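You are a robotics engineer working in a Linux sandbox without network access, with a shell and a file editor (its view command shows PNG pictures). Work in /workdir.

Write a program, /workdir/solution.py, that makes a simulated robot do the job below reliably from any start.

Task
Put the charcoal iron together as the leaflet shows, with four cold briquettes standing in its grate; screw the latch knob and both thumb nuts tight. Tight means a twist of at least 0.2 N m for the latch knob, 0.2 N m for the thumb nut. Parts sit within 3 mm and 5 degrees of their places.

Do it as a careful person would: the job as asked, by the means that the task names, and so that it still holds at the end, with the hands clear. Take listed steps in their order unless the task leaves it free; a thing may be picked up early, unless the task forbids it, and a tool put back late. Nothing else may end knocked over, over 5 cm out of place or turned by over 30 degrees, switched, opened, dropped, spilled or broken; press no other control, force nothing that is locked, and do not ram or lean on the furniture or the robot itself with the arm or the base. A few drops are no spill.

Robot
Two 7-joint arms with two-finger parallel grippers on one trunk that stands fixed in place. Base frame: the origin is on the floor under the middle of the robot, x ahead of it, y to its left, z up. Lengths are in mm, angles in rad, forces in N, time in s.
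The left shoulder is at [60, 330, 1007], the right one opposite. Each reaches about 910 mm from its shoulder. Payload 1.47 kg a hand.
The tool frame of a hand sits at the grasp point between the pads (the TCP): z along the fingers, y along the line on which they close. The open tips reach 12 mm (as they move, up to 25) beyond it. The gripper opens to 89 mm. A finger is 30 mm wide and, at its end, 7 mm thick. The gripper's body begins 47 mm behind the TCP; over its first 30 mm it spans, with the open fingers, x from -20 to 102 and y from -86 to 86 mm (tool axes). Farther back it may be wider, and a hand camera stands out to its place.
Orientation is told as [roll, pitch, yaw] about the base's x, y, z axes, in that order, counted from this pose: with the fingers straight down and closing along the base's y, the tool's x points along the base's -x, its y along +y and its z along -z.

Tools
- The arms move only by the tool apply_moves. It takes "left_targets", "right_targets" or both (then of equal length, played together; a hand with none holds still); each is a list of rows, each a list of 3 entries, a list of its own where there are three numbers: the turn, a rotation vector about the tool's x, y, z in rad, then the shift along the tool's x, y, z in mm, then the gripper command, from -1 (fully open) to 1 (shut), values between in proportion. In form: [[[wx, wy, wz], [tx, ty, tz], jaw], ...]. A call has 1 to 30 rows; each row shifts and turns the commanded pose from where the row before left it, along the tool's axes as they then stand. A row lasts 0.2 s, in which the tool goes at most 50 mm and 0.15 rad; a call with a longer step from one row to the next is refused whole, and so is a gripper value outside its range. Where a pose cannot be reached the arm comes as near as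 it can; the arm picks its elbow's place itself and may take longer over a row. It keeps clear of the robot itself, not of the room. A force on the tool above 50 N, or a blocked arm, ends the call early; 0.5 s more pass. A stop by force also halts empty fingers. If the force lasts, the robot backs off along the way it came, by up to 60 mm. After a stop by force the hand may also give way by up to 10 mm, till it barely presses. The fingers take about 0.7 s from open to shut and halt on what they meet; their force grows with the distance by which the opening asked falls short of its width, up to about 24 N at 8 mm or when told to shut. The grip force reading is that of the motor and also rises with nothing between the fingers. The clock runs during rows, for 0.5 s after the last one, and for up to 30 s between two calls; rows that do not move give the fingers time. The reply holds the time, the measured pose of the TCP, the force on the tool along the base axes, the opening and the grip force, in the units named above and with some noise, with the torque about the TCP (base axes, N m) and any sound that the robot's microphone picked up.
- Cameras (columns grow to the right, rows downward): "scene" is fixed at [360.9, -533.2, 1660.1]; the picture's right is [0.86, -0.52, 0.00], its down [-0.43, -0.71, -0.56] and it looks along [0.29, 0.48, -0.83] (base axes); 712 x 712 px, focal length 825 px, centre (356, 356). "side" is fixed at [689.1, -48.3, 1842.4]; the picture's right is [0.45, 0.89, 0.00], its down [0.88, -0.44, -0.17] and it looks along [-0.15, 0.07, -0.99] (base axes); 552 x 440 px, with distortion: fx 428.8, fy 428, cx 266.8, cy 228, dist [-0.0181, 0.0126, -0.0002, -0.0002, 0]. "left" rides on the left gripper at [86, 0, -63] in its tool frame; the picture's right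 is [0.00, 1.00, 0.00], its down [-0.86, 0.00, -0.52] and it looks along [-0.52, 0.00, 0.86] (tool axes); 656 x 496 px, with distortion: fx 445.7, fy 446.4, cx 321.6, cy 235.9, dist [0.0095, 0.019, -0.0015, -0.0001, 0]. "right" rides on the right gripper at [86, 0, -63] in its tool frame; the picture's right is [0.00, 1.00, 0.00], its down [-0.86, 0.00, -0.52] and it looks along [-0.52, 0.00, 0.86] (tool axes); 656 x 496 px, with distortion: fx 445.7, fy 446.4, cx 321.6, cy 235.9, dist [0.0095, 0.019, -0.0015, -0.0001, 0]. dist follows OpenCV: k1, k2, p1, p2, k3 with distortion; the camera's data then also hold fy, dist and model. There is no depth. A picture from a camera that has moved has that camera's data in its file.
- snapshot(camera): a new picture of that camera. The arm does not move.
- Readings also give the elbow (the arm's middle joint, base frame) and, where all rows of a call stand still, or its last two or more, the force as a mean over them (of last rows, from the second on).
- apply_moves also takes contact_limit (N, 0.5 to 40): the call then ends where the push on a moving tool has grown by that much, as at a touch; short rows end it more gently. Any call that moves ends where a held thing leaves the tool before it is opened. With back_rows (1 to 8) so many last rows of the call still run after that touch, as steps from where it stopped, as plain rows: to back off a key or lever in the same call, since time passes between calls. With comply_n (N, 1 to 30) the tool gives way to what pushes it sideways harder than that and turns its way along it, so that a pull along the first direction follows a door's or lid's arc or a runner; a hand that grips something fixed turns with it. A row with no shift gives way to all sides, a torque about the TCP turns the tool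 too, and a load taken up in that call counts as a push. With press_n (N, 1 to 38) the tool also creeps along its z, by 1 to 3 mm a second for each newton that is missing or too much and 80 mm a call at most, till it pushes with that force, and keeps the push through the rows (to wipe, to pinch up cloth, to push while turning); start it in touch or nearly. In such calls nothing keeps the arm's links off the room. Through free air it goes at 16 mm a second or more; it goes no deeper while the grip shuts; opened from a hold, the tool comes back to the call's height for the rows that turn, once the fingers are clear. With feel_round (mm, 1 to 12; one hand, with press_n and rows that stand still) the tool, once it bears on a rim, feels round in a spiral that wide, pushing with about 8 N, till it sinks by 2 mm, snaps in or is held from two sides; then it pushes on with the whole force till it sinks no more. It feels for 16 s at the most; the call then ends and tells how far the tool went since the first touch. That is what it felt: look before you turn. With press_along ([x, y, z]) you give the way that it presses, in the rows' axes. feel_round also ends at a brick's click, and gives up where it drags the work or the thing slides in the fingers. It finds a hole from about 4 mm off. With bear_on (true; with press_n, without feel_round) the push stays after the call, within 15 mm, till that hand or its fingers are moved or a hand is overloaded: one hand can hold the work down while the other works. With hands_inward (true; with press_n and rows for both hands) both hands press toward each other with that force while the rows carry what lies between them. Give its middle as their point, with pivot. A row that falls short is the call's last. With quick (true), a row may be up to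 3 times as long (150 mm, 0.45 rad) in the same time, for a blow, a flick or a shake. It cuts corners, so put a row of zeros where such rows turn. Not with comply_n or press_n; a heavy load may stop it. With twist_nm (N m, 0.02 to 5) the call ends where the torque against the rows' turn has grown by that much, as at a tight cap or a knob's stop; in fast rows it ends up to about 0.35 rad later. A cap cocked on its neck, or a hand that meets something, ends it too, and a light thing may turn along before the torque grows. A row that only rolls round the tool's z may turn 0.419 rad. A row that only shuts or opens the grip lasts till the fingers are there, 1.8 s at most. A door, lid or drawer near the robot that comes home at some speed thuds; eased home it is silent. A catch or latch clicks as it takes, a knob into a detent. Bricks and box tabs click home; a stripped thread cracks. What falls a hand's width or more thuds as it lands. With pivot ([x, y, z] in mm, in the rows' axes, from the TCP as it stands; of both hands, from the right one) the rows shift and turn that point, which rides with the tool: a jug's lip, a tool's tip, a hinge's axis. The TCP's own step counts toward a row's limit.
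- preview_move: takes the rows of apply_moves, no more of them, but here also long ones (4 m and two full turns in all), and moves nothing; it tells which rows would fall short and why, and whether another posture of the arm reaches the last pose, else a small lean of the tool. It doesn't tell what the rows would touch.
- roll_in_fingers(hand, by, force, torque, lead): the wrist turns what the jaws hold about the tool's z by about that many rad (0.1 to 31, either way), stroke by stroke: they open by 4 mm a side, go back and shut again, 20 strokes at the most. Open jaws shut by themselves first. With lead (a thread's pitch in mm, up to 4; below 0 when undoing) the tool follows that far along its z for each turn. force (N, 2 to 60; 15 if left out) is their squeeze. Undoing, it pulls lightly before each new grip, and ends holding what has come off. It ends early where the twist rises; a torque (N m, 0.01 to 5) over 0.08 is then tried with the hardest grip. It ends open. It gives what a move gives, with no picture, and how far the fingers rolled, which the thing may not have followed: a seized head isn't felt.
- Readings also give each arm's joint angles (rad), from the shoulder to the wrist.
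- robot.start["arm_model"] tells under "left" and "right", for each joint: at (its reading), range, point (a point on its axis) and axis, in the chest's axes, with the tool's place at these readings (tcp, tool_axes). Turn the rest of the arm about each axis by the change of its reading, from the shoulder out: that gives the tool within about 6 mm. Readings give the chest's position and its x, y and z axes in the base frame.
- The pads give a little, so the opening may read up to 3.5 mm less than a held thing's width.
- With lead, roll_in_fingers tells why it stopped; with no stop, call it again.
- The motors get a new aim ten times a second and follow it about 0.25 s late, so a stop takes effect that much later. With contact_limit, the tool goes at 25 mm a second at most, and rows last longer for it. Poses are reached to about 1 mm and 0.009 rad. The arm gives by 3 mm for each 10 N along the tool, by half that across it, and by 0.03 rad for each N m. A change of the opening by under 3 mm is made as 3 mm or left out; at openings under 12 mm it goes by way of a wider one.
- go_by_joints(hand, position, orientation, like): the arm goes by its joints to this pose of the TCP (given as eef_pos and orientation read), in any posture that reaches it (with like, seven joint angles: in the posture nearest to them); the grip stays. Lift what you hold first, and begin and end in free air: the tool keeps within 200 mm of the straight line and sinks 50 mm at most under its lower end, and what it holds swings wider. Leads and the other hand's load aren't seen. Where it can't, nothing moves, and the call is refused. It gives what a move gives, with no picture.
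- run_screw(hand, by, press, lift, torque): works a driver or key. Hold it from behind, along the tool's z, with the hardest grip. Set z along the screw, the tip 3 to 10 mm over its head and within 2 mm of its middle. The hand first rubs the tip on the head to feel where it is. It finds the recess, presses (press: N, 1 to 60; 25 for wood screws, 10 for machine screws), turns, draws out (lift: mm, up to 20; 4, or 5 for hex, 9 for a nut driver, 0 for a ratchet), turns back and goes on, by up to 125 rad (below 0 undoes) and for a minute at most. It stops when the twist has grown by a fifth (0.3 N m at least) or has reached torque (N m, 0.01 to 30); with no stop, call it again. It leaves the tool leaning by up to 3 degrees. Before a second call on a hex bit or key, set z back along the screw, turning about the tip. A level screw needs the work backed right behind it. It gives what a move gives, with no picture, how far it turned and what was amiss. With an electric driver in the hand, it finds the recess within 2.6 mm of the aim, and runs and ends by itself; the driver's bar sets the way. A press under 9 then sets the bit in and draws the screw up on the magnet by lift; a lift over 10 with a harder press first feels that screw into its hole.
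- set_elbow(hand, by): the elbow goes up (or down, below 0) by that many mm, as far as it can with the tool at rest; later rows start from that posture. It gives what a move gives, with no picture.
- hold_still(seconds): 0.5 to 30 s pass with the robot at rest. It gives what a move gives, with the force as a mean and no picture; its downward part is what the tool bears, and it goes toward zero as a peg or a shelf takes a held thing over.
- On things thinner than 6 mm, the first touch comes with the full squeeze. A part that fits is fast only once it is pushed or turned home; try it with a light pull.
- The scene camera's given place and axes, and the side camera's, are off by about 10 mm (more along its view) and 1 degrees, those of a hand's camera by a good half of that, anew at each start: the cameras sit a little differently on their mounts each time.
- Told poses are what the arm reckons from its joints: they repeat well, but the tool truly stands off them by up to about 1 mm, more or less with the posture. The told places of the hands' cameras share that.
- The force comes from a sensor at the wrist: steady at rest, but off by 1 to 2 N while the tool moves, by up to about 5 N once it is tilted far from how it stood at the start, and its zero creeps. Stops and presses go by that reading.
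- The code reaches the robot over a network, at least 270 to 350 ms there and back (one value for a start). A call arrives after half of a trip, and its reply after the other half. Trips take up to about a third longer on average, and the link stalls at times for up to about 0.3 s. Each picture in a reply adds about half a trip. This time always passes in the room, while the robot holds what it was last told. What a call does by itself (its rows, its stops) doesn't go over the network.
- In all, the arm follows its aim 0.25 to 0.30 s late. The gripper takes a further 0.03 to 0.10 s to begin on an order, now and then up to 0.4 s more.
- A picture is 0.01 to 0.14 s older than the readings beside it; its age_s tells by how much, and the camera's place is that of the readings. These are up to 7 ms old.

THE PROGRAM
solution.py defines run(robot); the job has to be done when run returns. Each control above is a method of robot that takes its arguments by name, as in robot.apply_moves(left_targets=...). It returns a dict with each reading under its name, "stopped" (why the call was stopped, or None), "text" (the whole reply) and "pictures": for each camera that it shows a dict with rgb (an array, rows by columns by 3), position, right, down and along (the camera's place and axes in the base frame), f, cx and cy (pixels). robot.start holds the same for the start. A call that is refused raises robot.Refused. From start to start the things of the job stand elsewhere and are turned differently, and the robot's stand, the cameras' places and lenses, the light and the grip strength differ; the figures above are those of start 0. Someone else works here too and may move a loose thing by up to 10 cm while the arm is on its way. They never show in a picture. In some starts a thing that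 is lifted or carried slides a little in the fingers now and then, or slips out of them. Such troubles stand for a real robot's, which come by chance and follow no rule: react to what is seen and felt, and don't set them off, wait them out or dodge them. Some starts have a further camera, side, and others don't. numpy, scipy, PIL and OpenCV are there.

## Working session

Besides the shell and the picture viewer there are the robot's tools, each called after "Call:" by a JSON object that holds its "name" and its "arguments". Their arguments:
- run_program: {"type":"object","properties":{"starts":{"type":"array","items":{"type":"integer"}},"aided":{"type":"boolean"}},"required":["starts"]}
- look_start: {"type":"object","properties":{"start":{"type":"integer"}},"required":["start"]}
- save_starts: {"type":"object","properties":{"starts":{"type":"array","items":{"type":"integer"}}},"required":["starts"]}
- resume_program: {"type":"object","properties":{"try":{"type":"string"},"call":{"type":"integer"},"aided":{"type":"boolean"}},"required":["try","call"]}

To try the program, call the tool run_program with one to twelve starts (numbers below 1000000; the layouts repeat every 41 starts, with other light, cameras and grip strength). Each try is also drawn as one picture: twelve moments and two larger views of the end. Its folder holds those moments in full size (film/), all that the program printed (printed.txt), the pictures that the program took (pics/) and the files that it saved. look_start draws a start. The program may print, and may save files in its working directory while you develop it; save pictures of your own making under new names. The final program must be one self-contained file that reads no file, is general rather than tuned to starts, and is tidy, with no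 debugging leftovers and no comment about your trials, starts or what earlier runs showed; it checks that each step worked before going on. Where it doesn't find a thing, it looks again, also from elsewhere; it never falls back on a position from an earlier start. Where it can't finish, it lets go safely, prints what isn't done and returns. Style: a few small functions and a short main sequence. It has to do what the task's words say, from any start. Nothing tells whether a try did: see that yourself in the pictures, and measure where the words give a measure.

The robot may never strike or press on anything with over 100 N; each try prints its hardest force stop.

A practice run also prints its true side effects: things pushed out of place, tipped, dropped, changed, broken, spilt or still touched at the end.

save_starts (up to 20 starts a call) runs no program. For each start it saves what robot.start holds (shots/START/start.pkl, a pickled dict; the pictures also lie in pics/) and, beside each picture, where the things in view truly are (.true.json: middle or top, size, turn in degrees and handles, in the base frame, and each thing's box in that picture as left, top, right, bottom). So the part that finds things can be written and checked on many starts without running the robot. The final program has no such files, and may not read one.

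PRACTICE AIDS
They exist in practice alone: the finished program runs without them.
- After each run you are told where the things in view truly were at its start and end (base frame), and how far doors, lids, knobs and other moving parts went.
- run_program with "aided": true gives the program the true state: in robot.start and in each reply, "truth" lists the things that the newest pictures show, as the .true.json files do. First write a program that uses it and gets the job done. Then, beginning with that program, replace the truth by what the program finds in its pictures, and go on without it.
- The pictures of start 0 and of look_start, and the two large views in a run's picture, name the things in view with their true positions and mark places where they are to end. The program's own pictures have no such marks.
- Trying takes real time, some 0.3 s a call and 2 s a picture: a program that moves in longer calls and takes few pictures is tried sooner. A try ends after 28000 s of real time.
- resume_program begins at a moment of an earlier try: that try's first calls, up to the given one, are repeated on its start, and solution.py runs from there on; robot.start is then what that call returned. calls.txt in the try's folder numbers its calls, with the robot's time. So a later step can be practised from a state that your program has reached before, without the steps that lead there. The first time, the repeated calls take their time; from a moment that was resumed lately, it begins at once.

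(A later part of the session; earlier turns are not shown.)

Call:
{"name": "run_program", "arguments": {"starts": [83,86,89,92,93,99,101,103,108,112], "aided": true}}

```text
start 83: the program ran to its end; ended at 1736 s after 836 calls; force stops 0; side effects: none; picture: runs/031_start83/film.png
truly, at the start (base frame, mm): fire grate middle [611.0, 235.0, 775.0], turned 23.0 degrees; charcoal briquette middle [705.0, 77.0, 754.0], turned -89.0 degrees; charcoal briquette middle [360.0, 24.0, 772.0], turned 130.0 degrees; charcoal briquette middle [531.0, 100.0, 772.0], turned 29.0 degrees; charcoal briquette middle [356.0, 162.0, 772.0], turned 141.0 degrees; iron lid middle [402.0, -506.0, 801.0], turned -95.0 degrees; heat shield middle [555.0, -440.0, 762.0], turned -90.0 degrees; handle pillar middle [321.0, -163.0, 750.0], turned 91.0 degrees; handle pillar middle [652.0, 5.0, 774.0], turned 172.0 degrees; wooden handle middle [630.0, -440.0, 763.0], turned -90.0 degrees; latch knob middle [620.0, -232.0, 766.0], turned -21.0 degrees; thumb nut middle [320.0, -333.0, 747.0], turned -62.0 degrees; thumb nut middle [561.0, -320.0, 759.0], turned -28.0 degrees; charcoal iron middle [515.0, -149.0, 794.0], turned -90.0 degrees; iron parts board middle [510.0, -150.0, 752.0], turned -90.0 degrees
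truly, at the end (base frame, mm): fire grate middle [514.0, -130.0, 787.0], turned -90.0 degrees; charcoal briquette middle [514.0, -199.0, 792.0], turned 151.0 degrees; charcoal briquette middle [515.0, -164.0, 792.0], turned -2.0 degrees; charcoal briquette middle [515.0, -56.0, 792.0], turned 13.0 degrees; charcoal briquette middle [514.0, -92.0, 792.0], turned -7.0 degrees; iron lid middle [514.0, -149.0, 871.0], turned -90.0 degrees; heat shield middle [514.0, -119.0, 839.0], turned -90.0 degrees; handle pillar middle [513.0, -184.0, 863.0], turned -120.0 degrees; handle pillar middle [515.0, -54.0, 863.0], turned -98.0 degrees; wooden handle middle [515.0, -118.0, 897.0], turned -90.0 degrees; latch knob middle [514.0, -238.0, 843.0], turned -38.0 degrees; thumb nut middle [514.0, -54.0, 915.0], turned -49.0 degrees; thumb nut middle [514.0, -184.0, 915.0], turned -9.0 degrees
Setback: the briquette is not where it was.
Setback: the shield slipped out.
Setback: the shield hangs askew in the fingers.
The iron is put together.
calls 836 robot 1736s real 3125s

start 86: the program ran to its end; ended at 1492 s after 680 calls; force stops 0; side effects: none; picture: runs/031_start86/film.png
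truly, at the start (base frame, mm): fire grate middle [539.0, 432.0, 775.0], turned -167.0 degrees; charcoal briquette middle [688.0, 471.0, 772.0], turned 39.0 degrees; charcoal briquette middle [622.0, 265.0, 772.0], turned 147.0 degrees; charcoal briquette middle [428.0, 65.0, 760.0], turned -3.0 degrees; charcoal briquette middle [718.0, 387.0, 772.0], turned 72.0 degrees; iron lid middle [535.0, -245.0, 801.0], turned -90.0 degrees; heat shield middle [655.0, -240.0, 762.0], turned -90.0 degrees; handle pillar middle [413.0, 199.0, 750.0], turned -100.0 degrees; handle pillar middle [518.0, 302.0, 774.0], turned -40.0 degrees; wooden handle middle [730.0, -240.0, 763.0], turned -90.0 degrees; latch knob middle [460.0, 166.0, 766.0], turned 95.0 degrees; thumb nut middle [780.0, 41.0, 750.0], turned -103.0 degrees; thumb nut middle [711.0, -107.0, 759.0], turned -8.0 degrees; charcoal iron middle [615.0, 52.0, 794.0], turned -90.0 degrees; iron parts board middle [610.0, 50.0, 752.0], turned -90.0 degrees; teal t-shirt middle [889.0, -308.0, 769.0], its own corners (two of the hem, then the upper outer ends) [[944.0, -292.0, 741.0], [931.0, -355.0, 741.0], [897.0, -408.0, 742.0], [844.0, -292.0, 741.0]], the middle of its top edge [894.0, -362.0, 767.0], 21% lying open
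truly, at the end (base frame, mm): fire grate middle [615.0, 70.0, 787.0], turned -90.0 degrees; charcoal briquette middle [615.0, 37.0, 792.0], turned -128.0 degrees; charcoal briquette middle [615.0, 144.0, 792.0], turned -3.0 degrees; charcoal briquette middle [615.0, 108.0, 792.0], turned -123.0 degrees; charcoal briquette middle [615.0, 0.0, 792.0], turned 41.0 degrees; iron lid middle [615.0, 51.0, 871.0], turned -90.0 degrees; heat shield middle [614.0, 80.0, 839.0], turned 90.0 degrees; handle pillar middle [615.0, 16.0, 863.0], turned -135.0 degrees; handle pillar middle [615.0, 146.0, 863.0], turned 170.0 degrees; wooden handle middle [615.0, 81.0, 897.0], turned 90.0 degrees; latch knob middle [615.0, -38.0, 843.0], turned -156.0 degrees; thumb nut middle [615.0, 16.0, 915.0], turned -154.0 degrees; thumb nut middle [615.0, 146.0, 915.0], turned 10.0 degrees
The iron is put together.
calls 680 robot 1492s real 2822s

start 89: the program ran to its end; ended at 1563 s after 766 calls; force stops 0; side effects: none; picture: runs/031_start89/film.png
truly, at the start (base frame, mm): fire grate middle [362.0, 346.0, 775.0], turned -36.0 degrees; charcoal briquette middle [558.0, 394.0, 772.0], turned -136.0 degrees; charcoal briquette middle [588.0, 39.0, 772.0], turned 9.0 degrees; charcoal briquette middle [592.0, 222.0, 772.0], turned -113.0 degrees; charcoal briquette middle [651.0, -67.0, 760.0], turned 97.0 degrees; iron lid middle [385.0, -295.0, 801.0], turned -90.0 degrees; heat shield middle [505.0, -290.0, 762.0], turned -90.0 degrees; handle pillar middle [498.0, 204.0, 774.0], turned -109.0 degrees; handle pillar middle [584.0, -96.0, 774.0], turned -115.0 degrees; wooden handle middle [588.0, -329.0, 763.0], turned 85.0 degrees; latch knob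 middle [559.0, -10.0, 766.0], turned 3.0 degrees; thumb nut middle [292.0, 90.0, 753.0], turned 98.0 degrees; thumb nut middle [310.0, 178.0, 759.0], turned -123.0 degrees; charcoal iron middle [465.0, 2.0, 794.0], turned -90.0 degrees; iron parts board middle [460.0, 0.0, 752.0], turned -90.0 degrees; iron leaflet middle [766.0, 21.0, 873.0], turned -92.0 degrees
truly, at the end (base frame, mm): fire grate middle [463.0, 20.0, 787.0], turned -90.0 degrees; charcoal briquette middle [464.0, 94.0, 792.0], turned 60.0 degrees; charcoal briquette middle [464.0, 58.0, 792.0], turned -117.0 degrees; charcoal briquette middle [463.0, -13.0, 792.0], turned 104.0 degrees; charcoal briquette middle [463.0, -50.0, 792.0], turned -46.0 degrees; iron lid middle [464.0, 2.0, 871.0], turned -90.0 degrees; heat shield middle [465.0, 33.0, 839.0], turned 90.0 degrees; handle pillar middle [464.0, 98.0, 863.0], turned -123.0 degrees; handle pillar middle [465.0, -32.0, 863.0], turned 19.0 degrees; wooden handle middle [465.0, 32.0, 897.0], turned 90.0 degrees; latch knob middle [465.0, -88.0, 843.0], turned -162.0 degrees; thumb nut middle [464.0, -32.0, 915.0], turned -62.0 degrees; thumb nut middle [464.0, 98.0, 915.0], turned 104.0 degrees
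Setback: the briquette is not where it was.
The iron is put together.
calls 766 robot 1563s real 2850s

start 92: the program ran to its end; ended at 1419 s after 669 calls; force stops 0; side effects: none; picture: runs/031_start92/film.png
truly, at the start (base frame, mm): fire grate middle [416.0, 382.0, 775.0], turned -141.0 degrees; charcoal briquette middle [651.0, 260.0, 772.0], turned 3.0 degrees; charcoal briquette middle [454.0, 209.0, 772.0], turned -84.0 degrees; charcoal briquette middle [364.0, 130.0, 772.0], turned -56.0 degrees; charcoal briquette middle [668.0, 66.0, 772.0], turned -148.0 degrees; iron lid middle [435.0, -245.0, 801.0], turned -90.0 degrees; heat shield middle [555.0, -240.0, 762.0], turned -90.0 degrees; handle pillar middle [656.0, 340.0, 774.0], turned 161.0 degrees; handle pillar middle [610.0, -123.0, 774.0], turned 27.0 degrees; wooden handle middle [630.0, -240.0, 763.0], turned -90.0 degrees; latch knob middle [317.0, -182.0, 754.0], turned 160.0 degrees; thumb nut middle [640.0, 161.0, 759.0], turned 165.0 degrees; thumb nut middle [695.0, -99.0, 747.0], turned -87.0 degrees; charcoal iron middle [515.0, 52.0, 794.0], turned -90.0 degrees; iron parts board middle [510.0, 50.0, 752.0], turned -90.0 degrees
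truly, at the end (base frame, mm): fire grate middle [514.0, 70.0, 787.0], turned -90.0 degrees; charcoal briquette middle [514.0, 37.0, 792.0], turned -15.0 degrees; charcoal briquette middle [514.0, 0.0, 792.0], turned -129.0 degrees; charcoal briquette middle [515.0, 109.0, 792.0], turned -180.0 degrees; charcoal briquette middle [515.0, 144.0, 792.0], turned 79.0 degrees; iron lid middle [514.0, 51.0, 871.0], turned -90.0 degrees; heat shield middle [515.0, 82.0, 839.0], turned -90.0 degrees; handle pillar middle [515.0, 146.0, 863.0], turned 148.0 degrees; handle pillar middle [515.0, 17.0, 863.0], turned -61.0 degrees; wooden handle middle [515.0, 82.0, 897.0], turned -90.0 degrees; latch knob middle [515.0, -37.0, 843.0], turned -38.0 degrees; thumb nut middle [515.0, 147.0, 915.0], turned 17.0 degrees; thumb nut middle [514.0, 17.0, 915.0], turned 138.0 degrees
The iron is put together.
calls 669 robot 1419s real 2696s

start 93: the program ran to its end; ended at 1585 s after 733 calls; force stops 0; side effects: none; picture: runs/031_start93/film.png
truly, at the start (base frame, mm): fire grate middle [433.0, 291.0, 775.0], turned -74.0 degrees; charcoal briquette middle [616.0, 270.0, 772.0], turned -9.0 degrees; charcoal briquette middle [544.0, 123.0, 772.0], turned -170.0 degrees; charcoal briquette middle [558.0, 402.0, 760.0], turned 162.0 degrees; charcoal briquette middle [620.0, 112.0, 772.0], turned 96.0 degrees; iron lid middle [435.0, -345.0, 801.0], turned -90.0 degrees; heat shield middle [555.0, -340.0, 762.0], turned -90.0 degrees; handle pillar middle [419.0, -44.0, 774.0], turned 100.0 degrees; handle pillar middle [335.0, -292.0, 762.0], turned -142.0 degrees; wooden handle middle [645.0, -310.0, 763.0], turned -104.0 degrees; latch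 knob middle [412.0, 2.0, 766.0], turned -64.0 degrees; thumb nut middle [342.0, -152.0, 753.0], turned -99.0 degrees; thumb nut middle [653.0, -53.0, 759.0], turned -40.0 degrees; charcoal iron middle [515.0, -48.0, 794.0], turned -90.0 degrees; iron parts board middle [510.0, -50.0, 752.0], turned -90.0 degrees
truly, at the end (base frame, mm): fire grate middle [513.0, -30.0, 787.0], turned -90.0 degrees; charcoal briquette middle [514.0, 45.0, 792.0], turned -159.0 degrees; charcoal briquette middle [514.0, 9.0, 792.0], turned -171.0 degrees; charcoal briquette middle [513.0, -99.0, 792.0], turned -137.0 degrees; charcoal briquette middle [514.0, -63.0, 792.0], turned -43.0 degrees; iron lid middle [513.0, -49.0, 871.0], turned -90.0 degrees; heat shield middle [514.0, -19.0, 839.0], turned 90.0 degrees; handle pillar middle [514.0, -83.0, 863.0], turned -144.0 degrees; handle pillar middle [514.0, 46.0, 863.0], turned 14.0 degrees; wooden handle middle [514.0, -19.0, 897.0], turned 90.0 degrees; latch knob middle [514.0, -138.0, 843.0], turned 5.0 degrees; thumb nut middle [513.0, -84.0, 915.0], turned -166.0 degrees; thumb nut middle [514.0, 46.0, 915.0], turned 76.0 degrees
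Setback: the handle slipped out.
The iron is put together.
calls 733 robot 1585s real 3080s

start 99: the program ran to its end; ended at 1386 s after 672 calls; force stops 0; side effects: none; picture: runs/031_start99/film.png
truly, at the start (base frame, mm): fire grate middle [329.0, 315.0, 775.0], turned 84.0 degrees; charcoal briquette middle [435.0, 328.0, 772.0], turned -25.0 degrees; charcoal briquette middle [453.0, 449.0, 760.0], turned 110.0 degrees; charcoal briquette middle [588.0, 207.0, 760.0], turned 42.0 degrees; charcoal briquette middle [525.0, 18.0, 772.0], turned -97.0 degrees; iron lid middle [298.0, -344.0, 801.0], turned -71.0 degrees; heat shield middle [455.0, -290.0, 762.0], turned -90.0 degrees; handle pillar middle [471.0, 268.0, 774.0], turned -27.0 degrees; handle pillar middle [541.0, 184.0, 774.0], turned -84.0 degrees; wooden handle middle [565.0, -352.0, 763.0], turned -83.0 degrees; latch knob middle [521.0, -82.0, 766.0], turned 109.0 degrees; thumb nut middle [242.0, 52.0, 753.0], turned 28.0 degrees; thumb nut middle [512.0, 97.0, 759.0], turned -8.0 degrees; charcoal iron middle [415.0, 2.0, 794.0], turned -90.0 degrees; iron parts board middle [410.0, 0.0, 752.0], turned -90.0 degrees; iron leaflet middle [750.0, 0.0, 873.0], turned -90.0 degrees
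truly, at the end (base frame, mm): fire grate middle [413.0, 22.0, 787.0], turned -90.0 degrees; charcoal briquette middle [413.0, 97.0, 792.0], turned 63.0 degrees; charcoal briquette middle [413.0, 61.0, 792.0], turned -175.0 degrees; charcoal briquette middle [413.0, -47.0, 792.0], turned 8.0 degrees; charcoal briquette middle [414.0, -11.0, 792.0], turned -87.0 degrees; iron lid middle [415.0, 2.0, 871.0], turned -90.0 degrees; heat shield middle [416.0, 32.0, 839.0], turned -90.0 degrees; handle pillar middle [416.0, 97.0, 863.0], turned 64.0 degrees; handle pillar middle [414.0, -33.0, 863.0], turned 108.0 degrees; wooden handle middle [415.0, 31.0, 897.0], turned 89.0 degrees; latch knob middle [415.0, -88.0, 843.0], turned -23.0 degrees; thumb nut middle [415.0, -33.0, 915.0], turned -136.0 degrees; thumb nut middle [415.0, 97.0, 915.0], turned 50.0 degrees
The iron is put together.
calls 672 robot 1386s real 2788s

start 101: the program ran to its end; ended at 1537 s after 703 calls; force stops 0; side effects: none; picture: runs/031_start101/film.png
truly, at the start (base frame, mm): fire grate middle [468.0, 270.0, 775.0], turned -4.0 degrees; charcoal briquette middle [686.0, 421.0, 772.0], turned 34.0 degrees; charcoal briquette middle [752.0, 109.0, 759.0], turned 37.0 degrees; charcoal briquette middle [433.0, 149.0, 772.0], turned -55.0 degrees; charcoal briquette middle [545.0, 406.0, 772.0], turned 170.0 degrees; iron lid middle [485.0, -295.0, 801.0], turned -90.0 degrees; heat shield middle [605.0, -290.0, 762.0], turned -90.0 degrees; handle pillar middle [686.0, -49.0, 774.0], turned -151.0 degrees; handle pillar middle [582.0, 362.0, 774.0], turned -63.0 degrees; wooden handle middle [694.0, -305.0, 763.0], turned 77.0 degrees; latch knob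 middle [574.0, 175.0, 766.0], turned 92.0 degrees; thumb nut middle [385.0, -238.0, 747.0], turned -170.0 degrees; thumb nut middle [456.0, -7.0, 759.0], turned 11.0 degrees; charcoal iron middle [565.0, 2.0, 794.0], turned -90.0 degrees; iron parts board middle [560.0, 0.0, 752.0], turned -90.0 degrees
truly, at the end (base frame, mm): fire grate middle [565.0, 20.0, 787.0], turned -90.0 degrees; charcoal briquette middle [565.0, 59.0, 792.0], turned -131.0 degrees; charcoal briquette middle [566.0, -49.0, 792.0], turned -75.0 degrees; charcoal briquette middle [566.0, 95.0, 792.0], turned -55.0 degrees; charcoal briquette middle [566.0, -13.0, 792.0], turned 4.0 degrees; iron lid middle [564.0, 1.0, 871.0], turned -90.0 degrees; heat shield middle [564.0, 32.0, 839.0], turned -90.0 degrees; handle pillar middle [564.0, -34.0, 863.0], turned 103.0 degrees; handle pillar middle [565.0, 96.0, 863.0], turned 149.0 degrees; wooden handle middle [565.0, 30.0, 897.0], turned 90.0 degrees; latch knob middle [565.0, -88.0, 843.0], turned 128.0 degrees; thumb nut middle [564.0, -34.0, 915.0], turned -35.0 degrees; thumb nut middle [564.0, 96.0, 915.0], turned 115.0 degrees
The iron is put together.
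calls 703 robot 1537s real 2951s

start 103: the program ran to its end; ended at 1562 s after 715 calls; force stops 0; side effects: none; picture: runs/031_start103/film.png
truly, at the start (base frame, mm): fire grate middle [507.0, 287.0, 775.0], turned 140.0 degrees; charcoal briquette middle [669.0, 110.0, 772.0], turned 113.0 degrees; charcoal briquette middle [647.0, 263.0, 772.0], turned -149.0 degrees; charcoal briquette middle [751.0, 110.0, 772.0], turned 80.0 degrees; charcoal briquette middle [812.0, -147.0, 754.0], turned 85.0 degrees; iron lid middle [490.0, -384.0, 801.0], turned 122.0 degrees; heat shield middle [655.0, -340.0, 762.0], turned -90.0 degrees; handle pillar middle [509.0, -36.0, 774.0], turned -178.0 degrees; handle pillar middle [412.0, 133.0, 762.0], turned -159.0 degrees; wooden handle middle [727.0, -224.0, 763.0], turned -85.0 degrees; latch knob middle [517.0, -153.0, 766.0], turned -72.0 degrees; thumb nut middle [588.0, 116.0, 759.0], turned 33.0 degrees; thumb nut middle [435.0, -9.0, 747.0], turned 123.0 degrees; charcoal iron middle [615.0, -48.0, 794.0], turned -90.0 degrees; iron parts board middle [610.0, -50.0, 752.0], turned -90.0 degrees
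truly, at the end (base frame, mm): fire grate middle [615.0, -30.0, 787.0], turned -90.0 degrees; charcoal briquette middle [616.0, 8.0, 792.0], turned 107.0 degrees; charcoal briquette middle [616.0, 44.0, 792.0], turned 61.0 degrees; charcoal briquette middle [616.0, -64.0, 792.0], turned 21.0 degrees; charcoal briquette middle [615.0, -99.0, 792.0], turned -89.0 degrees; iron lid middle [614.0, -49.0, 871.0], turned -90.0 degrees; heat shield middle [615.0, -18.0, 839.0], turned 90.0 degrees; handle pillar middle [614.0, -84.0, 863.0], turned 78.0 degrees; handle pillar middle [615.0, 46.0, 863.0], turned -148.0 degrees; wooden handle middle [614.0, -19.0, 897.0], turned -90.0 degrees; latch knob middle [615.0, -138.0, 843.0], turned -151.0 degrees; thumb nut middle [614.0, 47.0, 915.0], turned 90.0 degrees; thumb nut middle [614.0, -83.0, 915.0], turned 121.0 degrees
The iron is put together.
calls 715 robot 1562s real 2788s

start 108: the program ran to its end; ended at 1763 s after 865 calls; force stops 0; side effects: none; picture: runs/031_start108/film.png
truly, at the start (base frame, mm): fire grate middle [436.0, 295.0, 775.0], turned 123.0 degrees; charcoal briquette middle [701.0, 463.0, 754.0], turned 2.0 degrees; charcoal briquette middle [743.0, 27.0, 759.0], turned 108.0 degrees; charcoal briquette middle [758.0, 301.0, 754.0], turned -90.0 degrees; charcoal briquette middle [583.0, 467.0, 760.0], turned 79.0 degrees; iron lid middle [485.0, -295.0, 801.0], turned -90.0 degrees; heat shield middle [605.0, -290.0, 762.0], turned -90.0 degrees; handle pillar middle [656.0, 268.0, 774.0], turned 121.0 degrees; handle pillar middle [582.0, 168.0, 774.0], turned -13.0 degrees; wooden handle middle [686.0, -325.0, 763.0], turned -102.0 degrees; latch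 knob middle [381.0, -265.0, 754.0], turned 159.0 degrees; thumb nut middle [687.0, 79.0, 759.0], turned 110.0 degrees; thumb nut middle [675.0, -140.0, 759.0], turned -115.0 degrees; iron parts board middle [560.0, 0.0, 752.0], turned -90.0 degrees; charcoal iron middle [565.0, 1.0, 794.0], turned -90.0 degrees
truly, at the end (base frame, mm): fire grate middle [567.0, 20.0, 787.0], turned -90.0 degrees; charcoal briquette middle [566.0, 58.0, 792.0], turned 74.0 degrees; charcoal briquette middle [567.0, -50.0, 792.0], turned 134.0 degrees; charcoal briquette middle [567.0, -12.0, 792.0], turned 57.0 degrees; charcoal briquette middle [567.0, 96.0, 792.0], turned 157.0 degrees; iron lid middle [566.0, 0.0, 871.0], turned -90.0 degrees; heat shield middle [566.0, 30.0, 839.0], turned 90.0 degrees; handle pillar middle [566.0, 96.0, 863.0], turned -130.0 degrees; handle pillar middle [566.0, -35.0, 863.0], turned 120.0 degrees; wooden handle middle [565.0, 30.0, 897.0], turned -90.0 degrees; latch knob middle [565.0, -88.0, 843.0], turned -68.0 degrees; thumb nut middle [566.0, 96.0, 915.0], turned 95.0 degrees; thumb nut middle [566.0, -34.0, 915.0], turned -14.0 degrees
Setback: the briquette is not in its seat.
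The iron is put together.
calls 865 robot 1763s real 3143s

start 112: the program ran to its end; ended at 1643 s after 782 calls; force stops 0; side effects: none; picture: runs/031_start112/film.png
truly, at the start (base frame, mm): fire grate middle [430.0, 220.0, 775.0], turned -107.0 degrees; charcoal briquette middle [656.0, 303.0, 760.0], turned -122.0 degrees; charcoal briquette middle [670.0, 146.0, 772.0], turned 116.0 degrees; charcoal briquette middle [762.0, -161.0, 754.0], turned -96.0 degrees; charcoal briquette middle [751.0, -94.0, 754.0], turned 88.0 degrees; iron lid middle [485.0, -445.0, 801.0], turned -90.0 degrees; heat shield middle [605.0, -440.0, 762.0], turned -90.0 degrees; handle pillar middle [376.0, -345.0, 750.0], turned -80.0 degrees; handle pillar middle [564.0, 196.0, 774.0], turned 87.0 degrees; wooden handle middle [709.0, -345.0, 763.0], turned -115.0 degrees; latch knob middle [420.0, -79.0, 766.0], turned -120.0 degrees; thumb nut middle [660.0, -138.0, 759.0], turned -178.0 degrees; thumb nut middle [392.0, -222.0, 753.0], turned 60.0 degrees; charcoal iron middle [565.0, -148.0, 794.0], turned -90.0 degrees; iron parts board middle [560.0, -150.0, 752.0], turned -90.0 degrees
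truly, at the end (base frame, mm): fire grate middle [564.0, -131.0, 787.0], turned -90.0 degrees; charcoal briquette middle [564.0, -93.0, 792.0], turned -93.0 degrees; charcoal briquette middle [564.0, -56.0, 792.0], turned -139.0 degrees; charcoal briquette middle [564.0, -165.0, 792.0], turned -48.0 degrees; charcoal briquette middle [564.0, -201.0, 792.0], turned 58.0 degrees; iron lid middle [564.0, -149.0, 871.0], turned -90.0 degrees; heat shield middle [565.0, -119.0, 839.0], turned -90.0 degrees; handle pillar middle [565.0, -184.0, 863.0], turned 0.0 degrees; handle pillar middle [564.0, -54.0, 863.0], turned -19.0 degrees; wooden handle middle [565.0, -119.0, 897.0], turned -90.0 degrees; latch knob middle [564.0, -238.0, 843.0], turned -150.0 degrees; thumb nut middle [565.0, -54.0, 915.0], turned -46.0 degrees; thumb nut middle [564.0, -184.0, 915.0], turned 148.0 degrees
Setback: the nut cannot be set down as it is held.
The iron is put together.
calls 782 robot 1642s real 3017s
```

```bash
cd /workdir/dev
for r in ../runs/031_*; do echo -n "$(basename $r): "; grep "< tighten" $r/log.txt | awk '{printf "%.2f ", $NF}'; echo; done; grep -n "SETBACK\|hangs" ../runs/031_start{83,93,108,112}/log.txt | cut -c1-150
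```

```text
031_start101: 0.32 0.33 0.36 
031_start103: 0.39 0.36 0.32 
031_start108: 0.31 0.32 0.31 
031_start112: 0.34 0.32 0.33 
031_start83: 0.34 0.32 0.31 
031_start86: 0.32 0.36 0.38 
031_start89: 0.31 0.34 0.36 
031_start92: 0.31 0.31 0.32 
031_start93: 0.37 0.36 0.36 
031_start99: 0.34 0.36 0.32 
../runs/031_start83/log.txt:226:[201 374s] ! SETBACK pick the briquette is not where it was
../runs/031_start83/log.txt:584:[478 946s]  ! SETBACK carry the shield slipped out
../runs/031_start83/log.txt:585:[478 946s] ! SETBACK insert the shield slipped out
../runs/031_start83/log.txt:624:[513 1013s] ! SETBACK pick the shield hangs askew in the fingers
../runs/031_start93/log.txt:632:[507 1058s] ! SETBACK pick the handle slipped out
../runs/031_start112/log.txt:846:[674 1384s]  ! SETBACK carry the nut cannot be set down as it is held
../runs/031_start112/log.txt:847:[674 1384s] ! SETBACK insert the nut cannot be set down as it is held
```

```bash
cd /workdir; ls; wc -l dev/sol.py dev/src/*
```

```text
dev
pics
runs
shots
solution.py
start0
view
  1719 dev/sol.py
   187 dev/src/1_geometry.py
   164 dev/src/2_models.py
   216 dev/src/3_vision.py
   206 dev/src/4_finding.py
   238 dev/src/5_arm.py
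   173 dev/src/6_planning.py
   181 dev/src/7_bench.py
   354 dev/src/8_steps.py
  3438 total
```

```bash
cd /workdir/dev; cat src/8_steps.py
```

```text
# ---------------------------------------------------------------- handling the parts

Step = namedtuple("Step", "kind host seat entry thread")
STEPS = [Step("grate", "body", at(-19, 0, 12), RIM - 15, 0),
         *[Step("briquette", "grate", at(x, 0, 8), 5, 0) for x in RINGS],
         Step("lid", "body", at(z=RIM), 15, 0),
         Step("knob", "lid", at(NOSE_STUD, 0, LID_THICKNESS), 5, 7),
         Step("shield", "lid", at(np.mean(LID_STUDS), 0, 16), STUD_TOP - 16, 0),
         *[Step("pillar", "lid", at(x, 0, 19), STUD_TOP - 19, 0) for x in LID_STUDS],
         Step("handle", "lid", at(np.mean(LID_STUDS), 0, 64), STUD_TOP - 64, 0),
         *[Step("nut", "lid", at(x, 0, 86), 5, 7) for x in LID_STUDS]]
PITCH, TIGHT = 1.25, 0.2
TURNING_HEIGHTS = {"knob": 24.5, "nut": 3}


def seat_of(bench, step, raised=0):
    return bench.named(step.host)[0].pose @ step.seat @ at(z=raised)


def slides(arm, view):
    """How the load may sit by now, as (pose, axes, spread along them, doubt): as before, sunk, swung or shifted anyhow."""
    place, pinch = view.tool @ inv(arm.grasp), view.tool @ at(z=tip(arm.width) - 5)
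    ray = moved(place, arm.load.shape.middle) - view.pose[:3, 3]
    yield place, view.tool, (0.8, 0.8, 0.8, 0.8), 0
    for down in (-view.tool[2, :3], -arm.taken[2, :3]):
        axes = view.tool @ spun("y", np.degrees(np.arctan2(down[0], down[2])))
        if abs(axes[:3, 2] @ ray) < 0.9 * norm(ray):
            yield from ((at(*sunk * axes[:3, 2]) @ place, axes, (0.6, 3, 0.8, 0.8), 0.06) for sunk in (4, 9))
    for turn in (5, -5, 10, -10, 16, -16):
        yield pinch @ spun("y", turn) @ inv(pinch) @ place, view.tool, (0.8, 0.8, 2, 0.8), 0.1
    for turn in (3, -3, 7, -7) if arm.load.kind == "lid" else ():
        yield pinch @ spun("z", turn) @ inv(pinch) @ place, view.tool, (0.8, 0.8, 2, 2), 0.1
    for x, z in itertools.product((0, 5, -5), (0, 6)):
        yield pinch @ at(x, 0, z) @ inv(pinch) @ place, view.tool, (2, 2, 5, 0.8), 0.2


def check_load(arm):
    """Fits how the part sits between the fingers. Gives the view, in a list; an empty one if nothing fits."""
    part, view, rated = arm.load, arm.snap(), []
    for guess, axes, (across, along, swing, twist), doubt in slides(arm, view):
        spread = np.r_[across, 0.4, along, np.radians([0.5, swing, twist])]
        guess = fit(part.shape, guess, [view], [], (14, 9, 6, 4, 3, 3), spread, axes)
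        rated.append((support(part.shape, guess, [view], []) - doubt, guess))
    quality, part.pose = max(rated, key=lambda pair: pair[0])
    if quality < 0.18:
        return []
    arm.grasp = inv(part.pose) @ view.tool
    return [view]


def pick(bench, part, hop):
    """Takes a part, after a close look at it."""
    arm, grasp, part.pose = hop.arm, hop.grasp, hop.source
    bench.use(arm)
    roomy = bench.room(part).gaps(part.pose @ grasp, swept(hop.width), 2)[0] > 0.7
    arm.grip(round(hop.width + (PLAY if roomy else LEAST_PLAY)))
    arm.hover(part.pose @ grasp, bench.wary_room(moved(part.pose, part.shape.corners)[:, 2].max() - bench.table))
    tilt = 0.2 if lean(part.pose) % 90 < 1 or lean(part.pose) % 90 > 89 else 3
    place, quality = bench.refit(part, [arm.snap()], spreads(3, 0.4, tilt, 4), widely=True)
    astray = norm(moved(place, part.shape.middle) - part.middle()) > 3
    if quality < (SURE if astray else 0.2):
        bench.search(part)
        raise Setback(f"the {part.kind} is not where it was")
    part.pose, tool = place, place @ grasp
    if astray and np.isinf(options([arm], part.kind, place[None], hop.width, grasp[None], bench.room(part)).min()):
        raise Setback(f"the {part.kind} has moved")
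    between_fingers = (0, 0, 1) - tool[2, 1] * tool[:3, 1]
    arm.move(at(*between_fingers / between_fingers[2] * (arm.tool()[2, 3] - tool[2, 3] - 10)) @ tool)
    if not arm.move(tool, stride=5, contact_limit=6) and arm.tool()[2, 3] > tool[2, 3] + 2:
        raise Setback(f"the fingers met something above the {part.kind}")
    shallow = moved(grasp, np.array([0, 0, tip(hop.width)]))[2] > -1 or bench.room(part).gaps(tool, swept(hop.width), 0)[0] < 2.2
    if part.kind == "lid" or part.kind == "shield" and shallow:
        arm.move(at(z=-5) @ tool, stride=1, contact_limit=3)
    arm.grip(0)
    if not -4 < arm.width - hop.width < 2.5:
        raise Setback(f"the {part.kind} is not rightly between the fingers")
    bench.things.remove(part)
    arm.load, arm.span, arm.taken = part, hop.width, arm.tool()
    arm.grasp = grasp @ at(*(inv(tool) @ arm.taken)[:3, 3] * (1, 0, 1))
    arm.withdraw(bench.room())
    if not check_load(arm):
        raise Setback(f"the {part.kind} hangs askew in the fingers")


def carry(bench, arm, targets):
    """Brings the load over the handiest of some poses, and gives that one."""
    room = bench.room()
    costs = options([arm], arm.load.kind, targets, arm.span, arm.grasp[None], room).ravel()
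    if np.isinf(costs.min()):
        raise Setback(f"the {arm.load.kind} cannot be set down as it is held")
    arm.hover(targets[costs.argmin()] @ arm.grasp, room)
    return targets[costs.argmin()]


def lower(arm, target, entry):
    """Lowers the load into a seat that begins so far above the target. Tells whether it went home."""
    def height():
        return (arm.tool() @ inv(arm.grasp))[2, 3] - target[2, 3]

    if not arm.move(at(z=entry + 6) @ target @ arm.grasp, stride=5, contact_limit=8):
        return False
    if arm.move(at(z=entry - 10) @ target @ arm.grasp, stride=3, contact_limit=4) and entry < 8:
        return False
    if height() > max(entry - 5, 1.8):
        arm.press(0.8, press_n=6, feel_round=4)
    if entry > 8 and height() < entry - 2:
        for force in (6, 8, 12):
            if height() > 1.5:
                arm.press(min(1.5 + height() / 14, 6), press_n=force, comply_n=2)
    return -5 < height() < (4.5 if entry > 8 else 2.4)


def release(bench, arm):
    part, arm.load = arm.load, None
    part.pose = arm.tool() @ inv(arm.grasp)
    arm.grip(round(arm.span + LEAST_PLAY + 1))
    bench.things.append(part)
    arm.withdraw(bench.room())
    return part


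def set_down(bench, arm, targets):
    """Puts the load on the board or the table, and looks how it has come to rest."""
    target = carry(bench, arm, targets)
    doubt = 3 if check_load(arm) else 20
    arm.move(at(z=doubt + 3) @ target @ arm.grasp, stride=15)
    arm.move(at(z=-doubt) @ target @ arm.grasp, stride=3, contact_limit=3)
    part = release(bench, arm)
    views = bench.look_around(part.middle(), 240, bench.room(), 2)
    place, quality = bench.refit(part, views, spreads(5, 2, 6, 10), widely=True)
    if quality < SURE:
        return bench.search(part)
    part.pose = settled(part.kind, place, views, screens_for(bench.things, part), bench.room(part))


def fetch(bench, step):
    """Picks a loose part for a step, by way of the board if it has to be turned or handed over. Gives the arm."""
    board = bench.named("board")[0].pose
    for awkward in (45, 45, 99, 99, 99):
        if step.kind in bench.missing():
            bench.complete([])
        seats = alike(step.kind, seat_of(bench, step, step.thread))
        parts = [(part, bench.room(part)) for part in bench.next_parts(step.kind)]
        hops = [(best_hop(bench.arms, step.kind, part.pose, seats, room), part, True) for part, room in parts]
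        if min(hop.cost for hop, *_ in hops) > 16:
            hops += [(detour(bench.arms, part, seats, board, room), part, False) for part, room in parts]
        if min(hop.cost for hop, *_ in hops) > awkward:
            hops += [(escape(bench.arms, part, board, room), part, False) for part, room in parts]
        hop, part, direct = min(hops, key=lambda option: option[0].cost)
        if not hop.arm:
            break
        pick(bench, part, hop)
        if direct:
            return hop.arm
        set_down(bench, hop.arm, alike(step.kind, hop.target))
    raise Setback(f"there is no way to bring the {step.kind} to its seat")


def insert(bench, arm, step):
    """Puts the load in its seat and lets go."""
    host, = bench.named(step.host)
    target = carry(bench, arm, alike(step.kind, seat_of(bench, step, step.thread)))
    for _ in range(3):
        views = check_load(arm)
        if not views:
            raise Setback(f"the {step.kind} has shifted in the fingers")
        seen = bench.refit(host, views, spreads(0.7, 0.4, 0.05, 0.2), screens_for([arm.load]))[0]
        if lower(arm, at(*(seen @ inv(host.pose) @ target - target)[:2, 3]) @ target, step.entry):
            return release(bench, arm)
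        arm.withdraw(bench.room())
    raise Setback(f"the {step.kind} does not go into its seat")


def sits(bench, part, step, raised=0):
    """Looks at a part from two sides, and tells whether it is in its seat, or up to so far above it."""
    like = alike(part.kind, seat_of(bench, step))
    turn = inv(seat_of(bench, step)) @ like[np.argmax(like[:, :3, 0] @ part.pose[:3, 0])]
    views = bench.look_around(part.middle(), 220 + part.shape.radius / 2, bench.room(), 2)
    sighted, rated = None if part.kind == "lid" else bench.sight_iron(views), []
    sighted = np.eye(4) if sighted is None else sighted
    for height in {0, raised / 2, raised}:
        part.pose = sighted @ seat_of(bench, step, height) @ turn
        rated.append(bench.refit(part, views, spreads(2, 2, 3, 2)))
    seen, quality = max(rated, key=lambda pair: pair[1])
    error = vector(inv(sighted @ seat_of(bench, step) @ turn) @ seen) * (1, 1, 1, 1, 1, part.kind not in ROUND_PARTS)
    part.pose = seat_of(bench, step) @ turn @ pose((*error[:2], np.clip(error[2], 0, raised)), (0, 0, error[5]))
    return quality > 0.25 and norm(error[:2]) < 3 and -4 < error[2] < raised + 3 and np.degrees(norm(error[3:])) < 5


def regrip(arm, tool, kind, free):
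    """Opens, rolls back to a pose and shuts again. Gives that pose, moved toward where the force is as with free fingers."""
    roll = np.degrees(vector(inv(arm.aimed()) @ tool)[5])
    back = [(np.eye(4), opening(kind))] + [(spun("z", roll / 8), opening(kind))] * 8
    shift = inv(arm.aimed() @ spun("z", roll)) @ tool
    arm.play(back + [(shift, opening(kind)), (np.eye(4), opening(kind)), (np.eye(4), 0)])
    if abs(arm.width - GRIPS[kind][0]) > 4:
        raise Setback(f"the {kind} is not between the fingers")
    across = arm.told[:3, 1]
    return at(*np.clip(0.08 * (arm.force - free) @ across, -0.6, 0.6) * across) @ tool


def greatest_twist(arm, zero):
    """Turns on in small steps, until the twist is well above the one asked for."""
    twist = 0
    for _ in range(18):
        arm.play([(spun("z", 1.8), 0)])
        twist = max(twist, arm.torque[2] - zero)
        if twist > 1.5 * TIGHT:
            break
    return twist


def tighten(arm, tool, half, kind):
    """Turns a part on in strokes about a pose. Gives the greatest twist that it has borne.

    If the fingers slip before the twist is well above the one asked for, further strokes draw the part tighter.
    """
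    start, free, zero, twist = tool @ spun("z", -half), arm.force, arm.torque[2], 0
    stroke = [(at(z=PITCH * half / 180), 0)] + [(spun("z", 2 * half / (half // 4)), 0)] * int(half // 4)
    for _ in range(int(9 * 180 / half) + 4):
        start = regrip(arm, start, kind, free)
        if not arm.play(stroke, twist_nm=0.16):
            start = regrip(arm, start, kind, free)
            twist = greatest_twist(arm, zero)
        if twist > TIGHT / 2:
            break
    if not TIGHT / 2 < twist < 1.5 * TIGHT:
        return twist
    for _ in range(int(600 / half)):
        start = regrip(arm, start, kind, free)
        arm.play(stroke)
    regrip(arm, start, kind, free)
    return max(twist, greatest_twist(arm, zero))


def screw(bench, part, step):
    """Turns a part down its stud until it is tight."""
    height = seat_of(bench, step)[2, 3] + TURNING_HEIGHTS[part.kind]
    tool = at(*part.pose[:2, 3], height) @ DOWNWARD @ at(z=-tip(GRIPS[part.kind][0]))
    arm, tool, half = stroke_window(bench.arms, part.kind, tool, bench.room(part))
    bench.use(arm)
    arm.grip(opening(part.kind))
    arm.hover(tool, bench.room())
    place, quality = bench.refit(part, [arm.snap()], spreads(1, 0.4, 0.1, 1))
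    tool = at(*(place - part.pose)[:2, 3] * (quality > 0.4)) @ tool
    if not arm.move(tool, stride=5, contact_limit=6):
        raise Setback(f"the fingers met something beside the {part.kind}")
    twist = tighten(arm, tool, half, part.kind)
    arm.grip(opening(part.kind))
    arm.withdraw(bench.room())
    if twist < TIGHT or not sits(bench, part, step):
        raise Setback(f"the {part.kind} is not screwed home")


def unload(bench, arm):
    """Puts the load down: a round part on a free spot if that can be done, anything else where it was taken."""
    part, room = arm.load, bench.room()
    spots = free_spots(bench.named("board")[0].pose, part.shape.radius, room)[:5] if part.kind in ROUND_PARTS else []
    for places in [standing_at(spot) for spot in spots] + [lying_at(spot, part.kind) for spot in spots]:
        if np.isfinite(options([arm], part.kind, places, arm.span, arm.grasp[None], room).min()):
            return set_down(bench, arm, places)
    arm.hover(arm.taken, room)
    arm.move(at(z=5) @ arm.taken, stride=5, contact_limit=10)
    arm.move(at(z=-3) @ arm.taken, stride=3, contact_limit=3)
    bench.search(release(bench, arm))


def recover(bench):
    """After a setback: puts down what is held, frees the hand and finds what was lost."""
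    arm = bench.active
    part = arm.load
    if arm.lost_load():
        arm.load, part.pose = None, at(*(arm.tool() - arm.taken)[:2, 3]) @ arm.taken @ inv(arm.grasp)
        arm.withdraw(bench.room())
        return bench.search(part)
    if not part and arm.opening == 0:
        arm.grip(arm.width + PLAY)
    arm.withdraw(bench.room())
    if part:
        unload(bench, arm)


def confirm(bench, part, step):
    """Makes sure that a part is in its seat; if it isn't, finds out where it is."""
    if not any(sits(bench, part, step, step.thread) for _ in range(2)):
        bench.search(part)
        raise Setback(f"the {step.kind} is not in its seat")
    part.loose, part.step = False, step


def steps_left(bench):
    return [step for step in STEPS if not any(part.step is step and part.done for part in bench.things)]


def carry_out(bench, step, setbacks):
    """Does what is left of one step of the leaflet."""
    if setbacks:
        recover(bench)
    if setbacks or step is STEPS[0]:
        bench.check_iron()
    if setbacks % 4 == 3:
        bench.review()
    if step.kind == ("briquette" if setbacks else "lid"):
        for briquette in [part for part in bench.named("briquette") if part.done]:
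            confirm(bench, briquette, briquette.step)
    begun = [part for part in bench.things if part.step is step]
    part = begun[0] if begun else insert(bench, fetch(bench, step), step)
    confirm(bench, part, step)
    if step.thread:
        screw(bench, part, step)
    part.done = True


def assemble(bench):
    """Works through the leaflet, trying each step again after setbacks."""
    bench.begun, setbacks = True, 0
    for _ in range(5 * len(STEPS)):
        if not steps_left(bench) or setbacks == 12:
            return
        try:
            carry_out(bench, steps_left(bench)[0], setbacks)
            setbacks = 0
            for arm in bench.arms:
                arm.tried.clear()
        except Setback as setback:
            print(f"Setback: {setback}.")
            setbacks += 1


def clear_hands(bench):
    """Puts down whatever is still held, and moves both arms away."""
    for _ in range(3):
        try:
            if bench.active.load or bench.active.opening == 0:
                recover(bench)
            for arm in bench.arms:
                bench.park(arm)
            return
        except Setback as setback:
            print(f"Setback: {setback}.")


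def run(robot):
    bench = Bench(robot)
    try:
        bench.survey()
    except Setback as setback:
        print(f"Setback: {setback}.")
    if bench.named("body"):
        assemble(bench)
    clear_hands(bench)
    left = ", ".join(step.kind for step in steps_left(bench))
    print(f"Not done: {left}." if left else "The iron is put together.")
```

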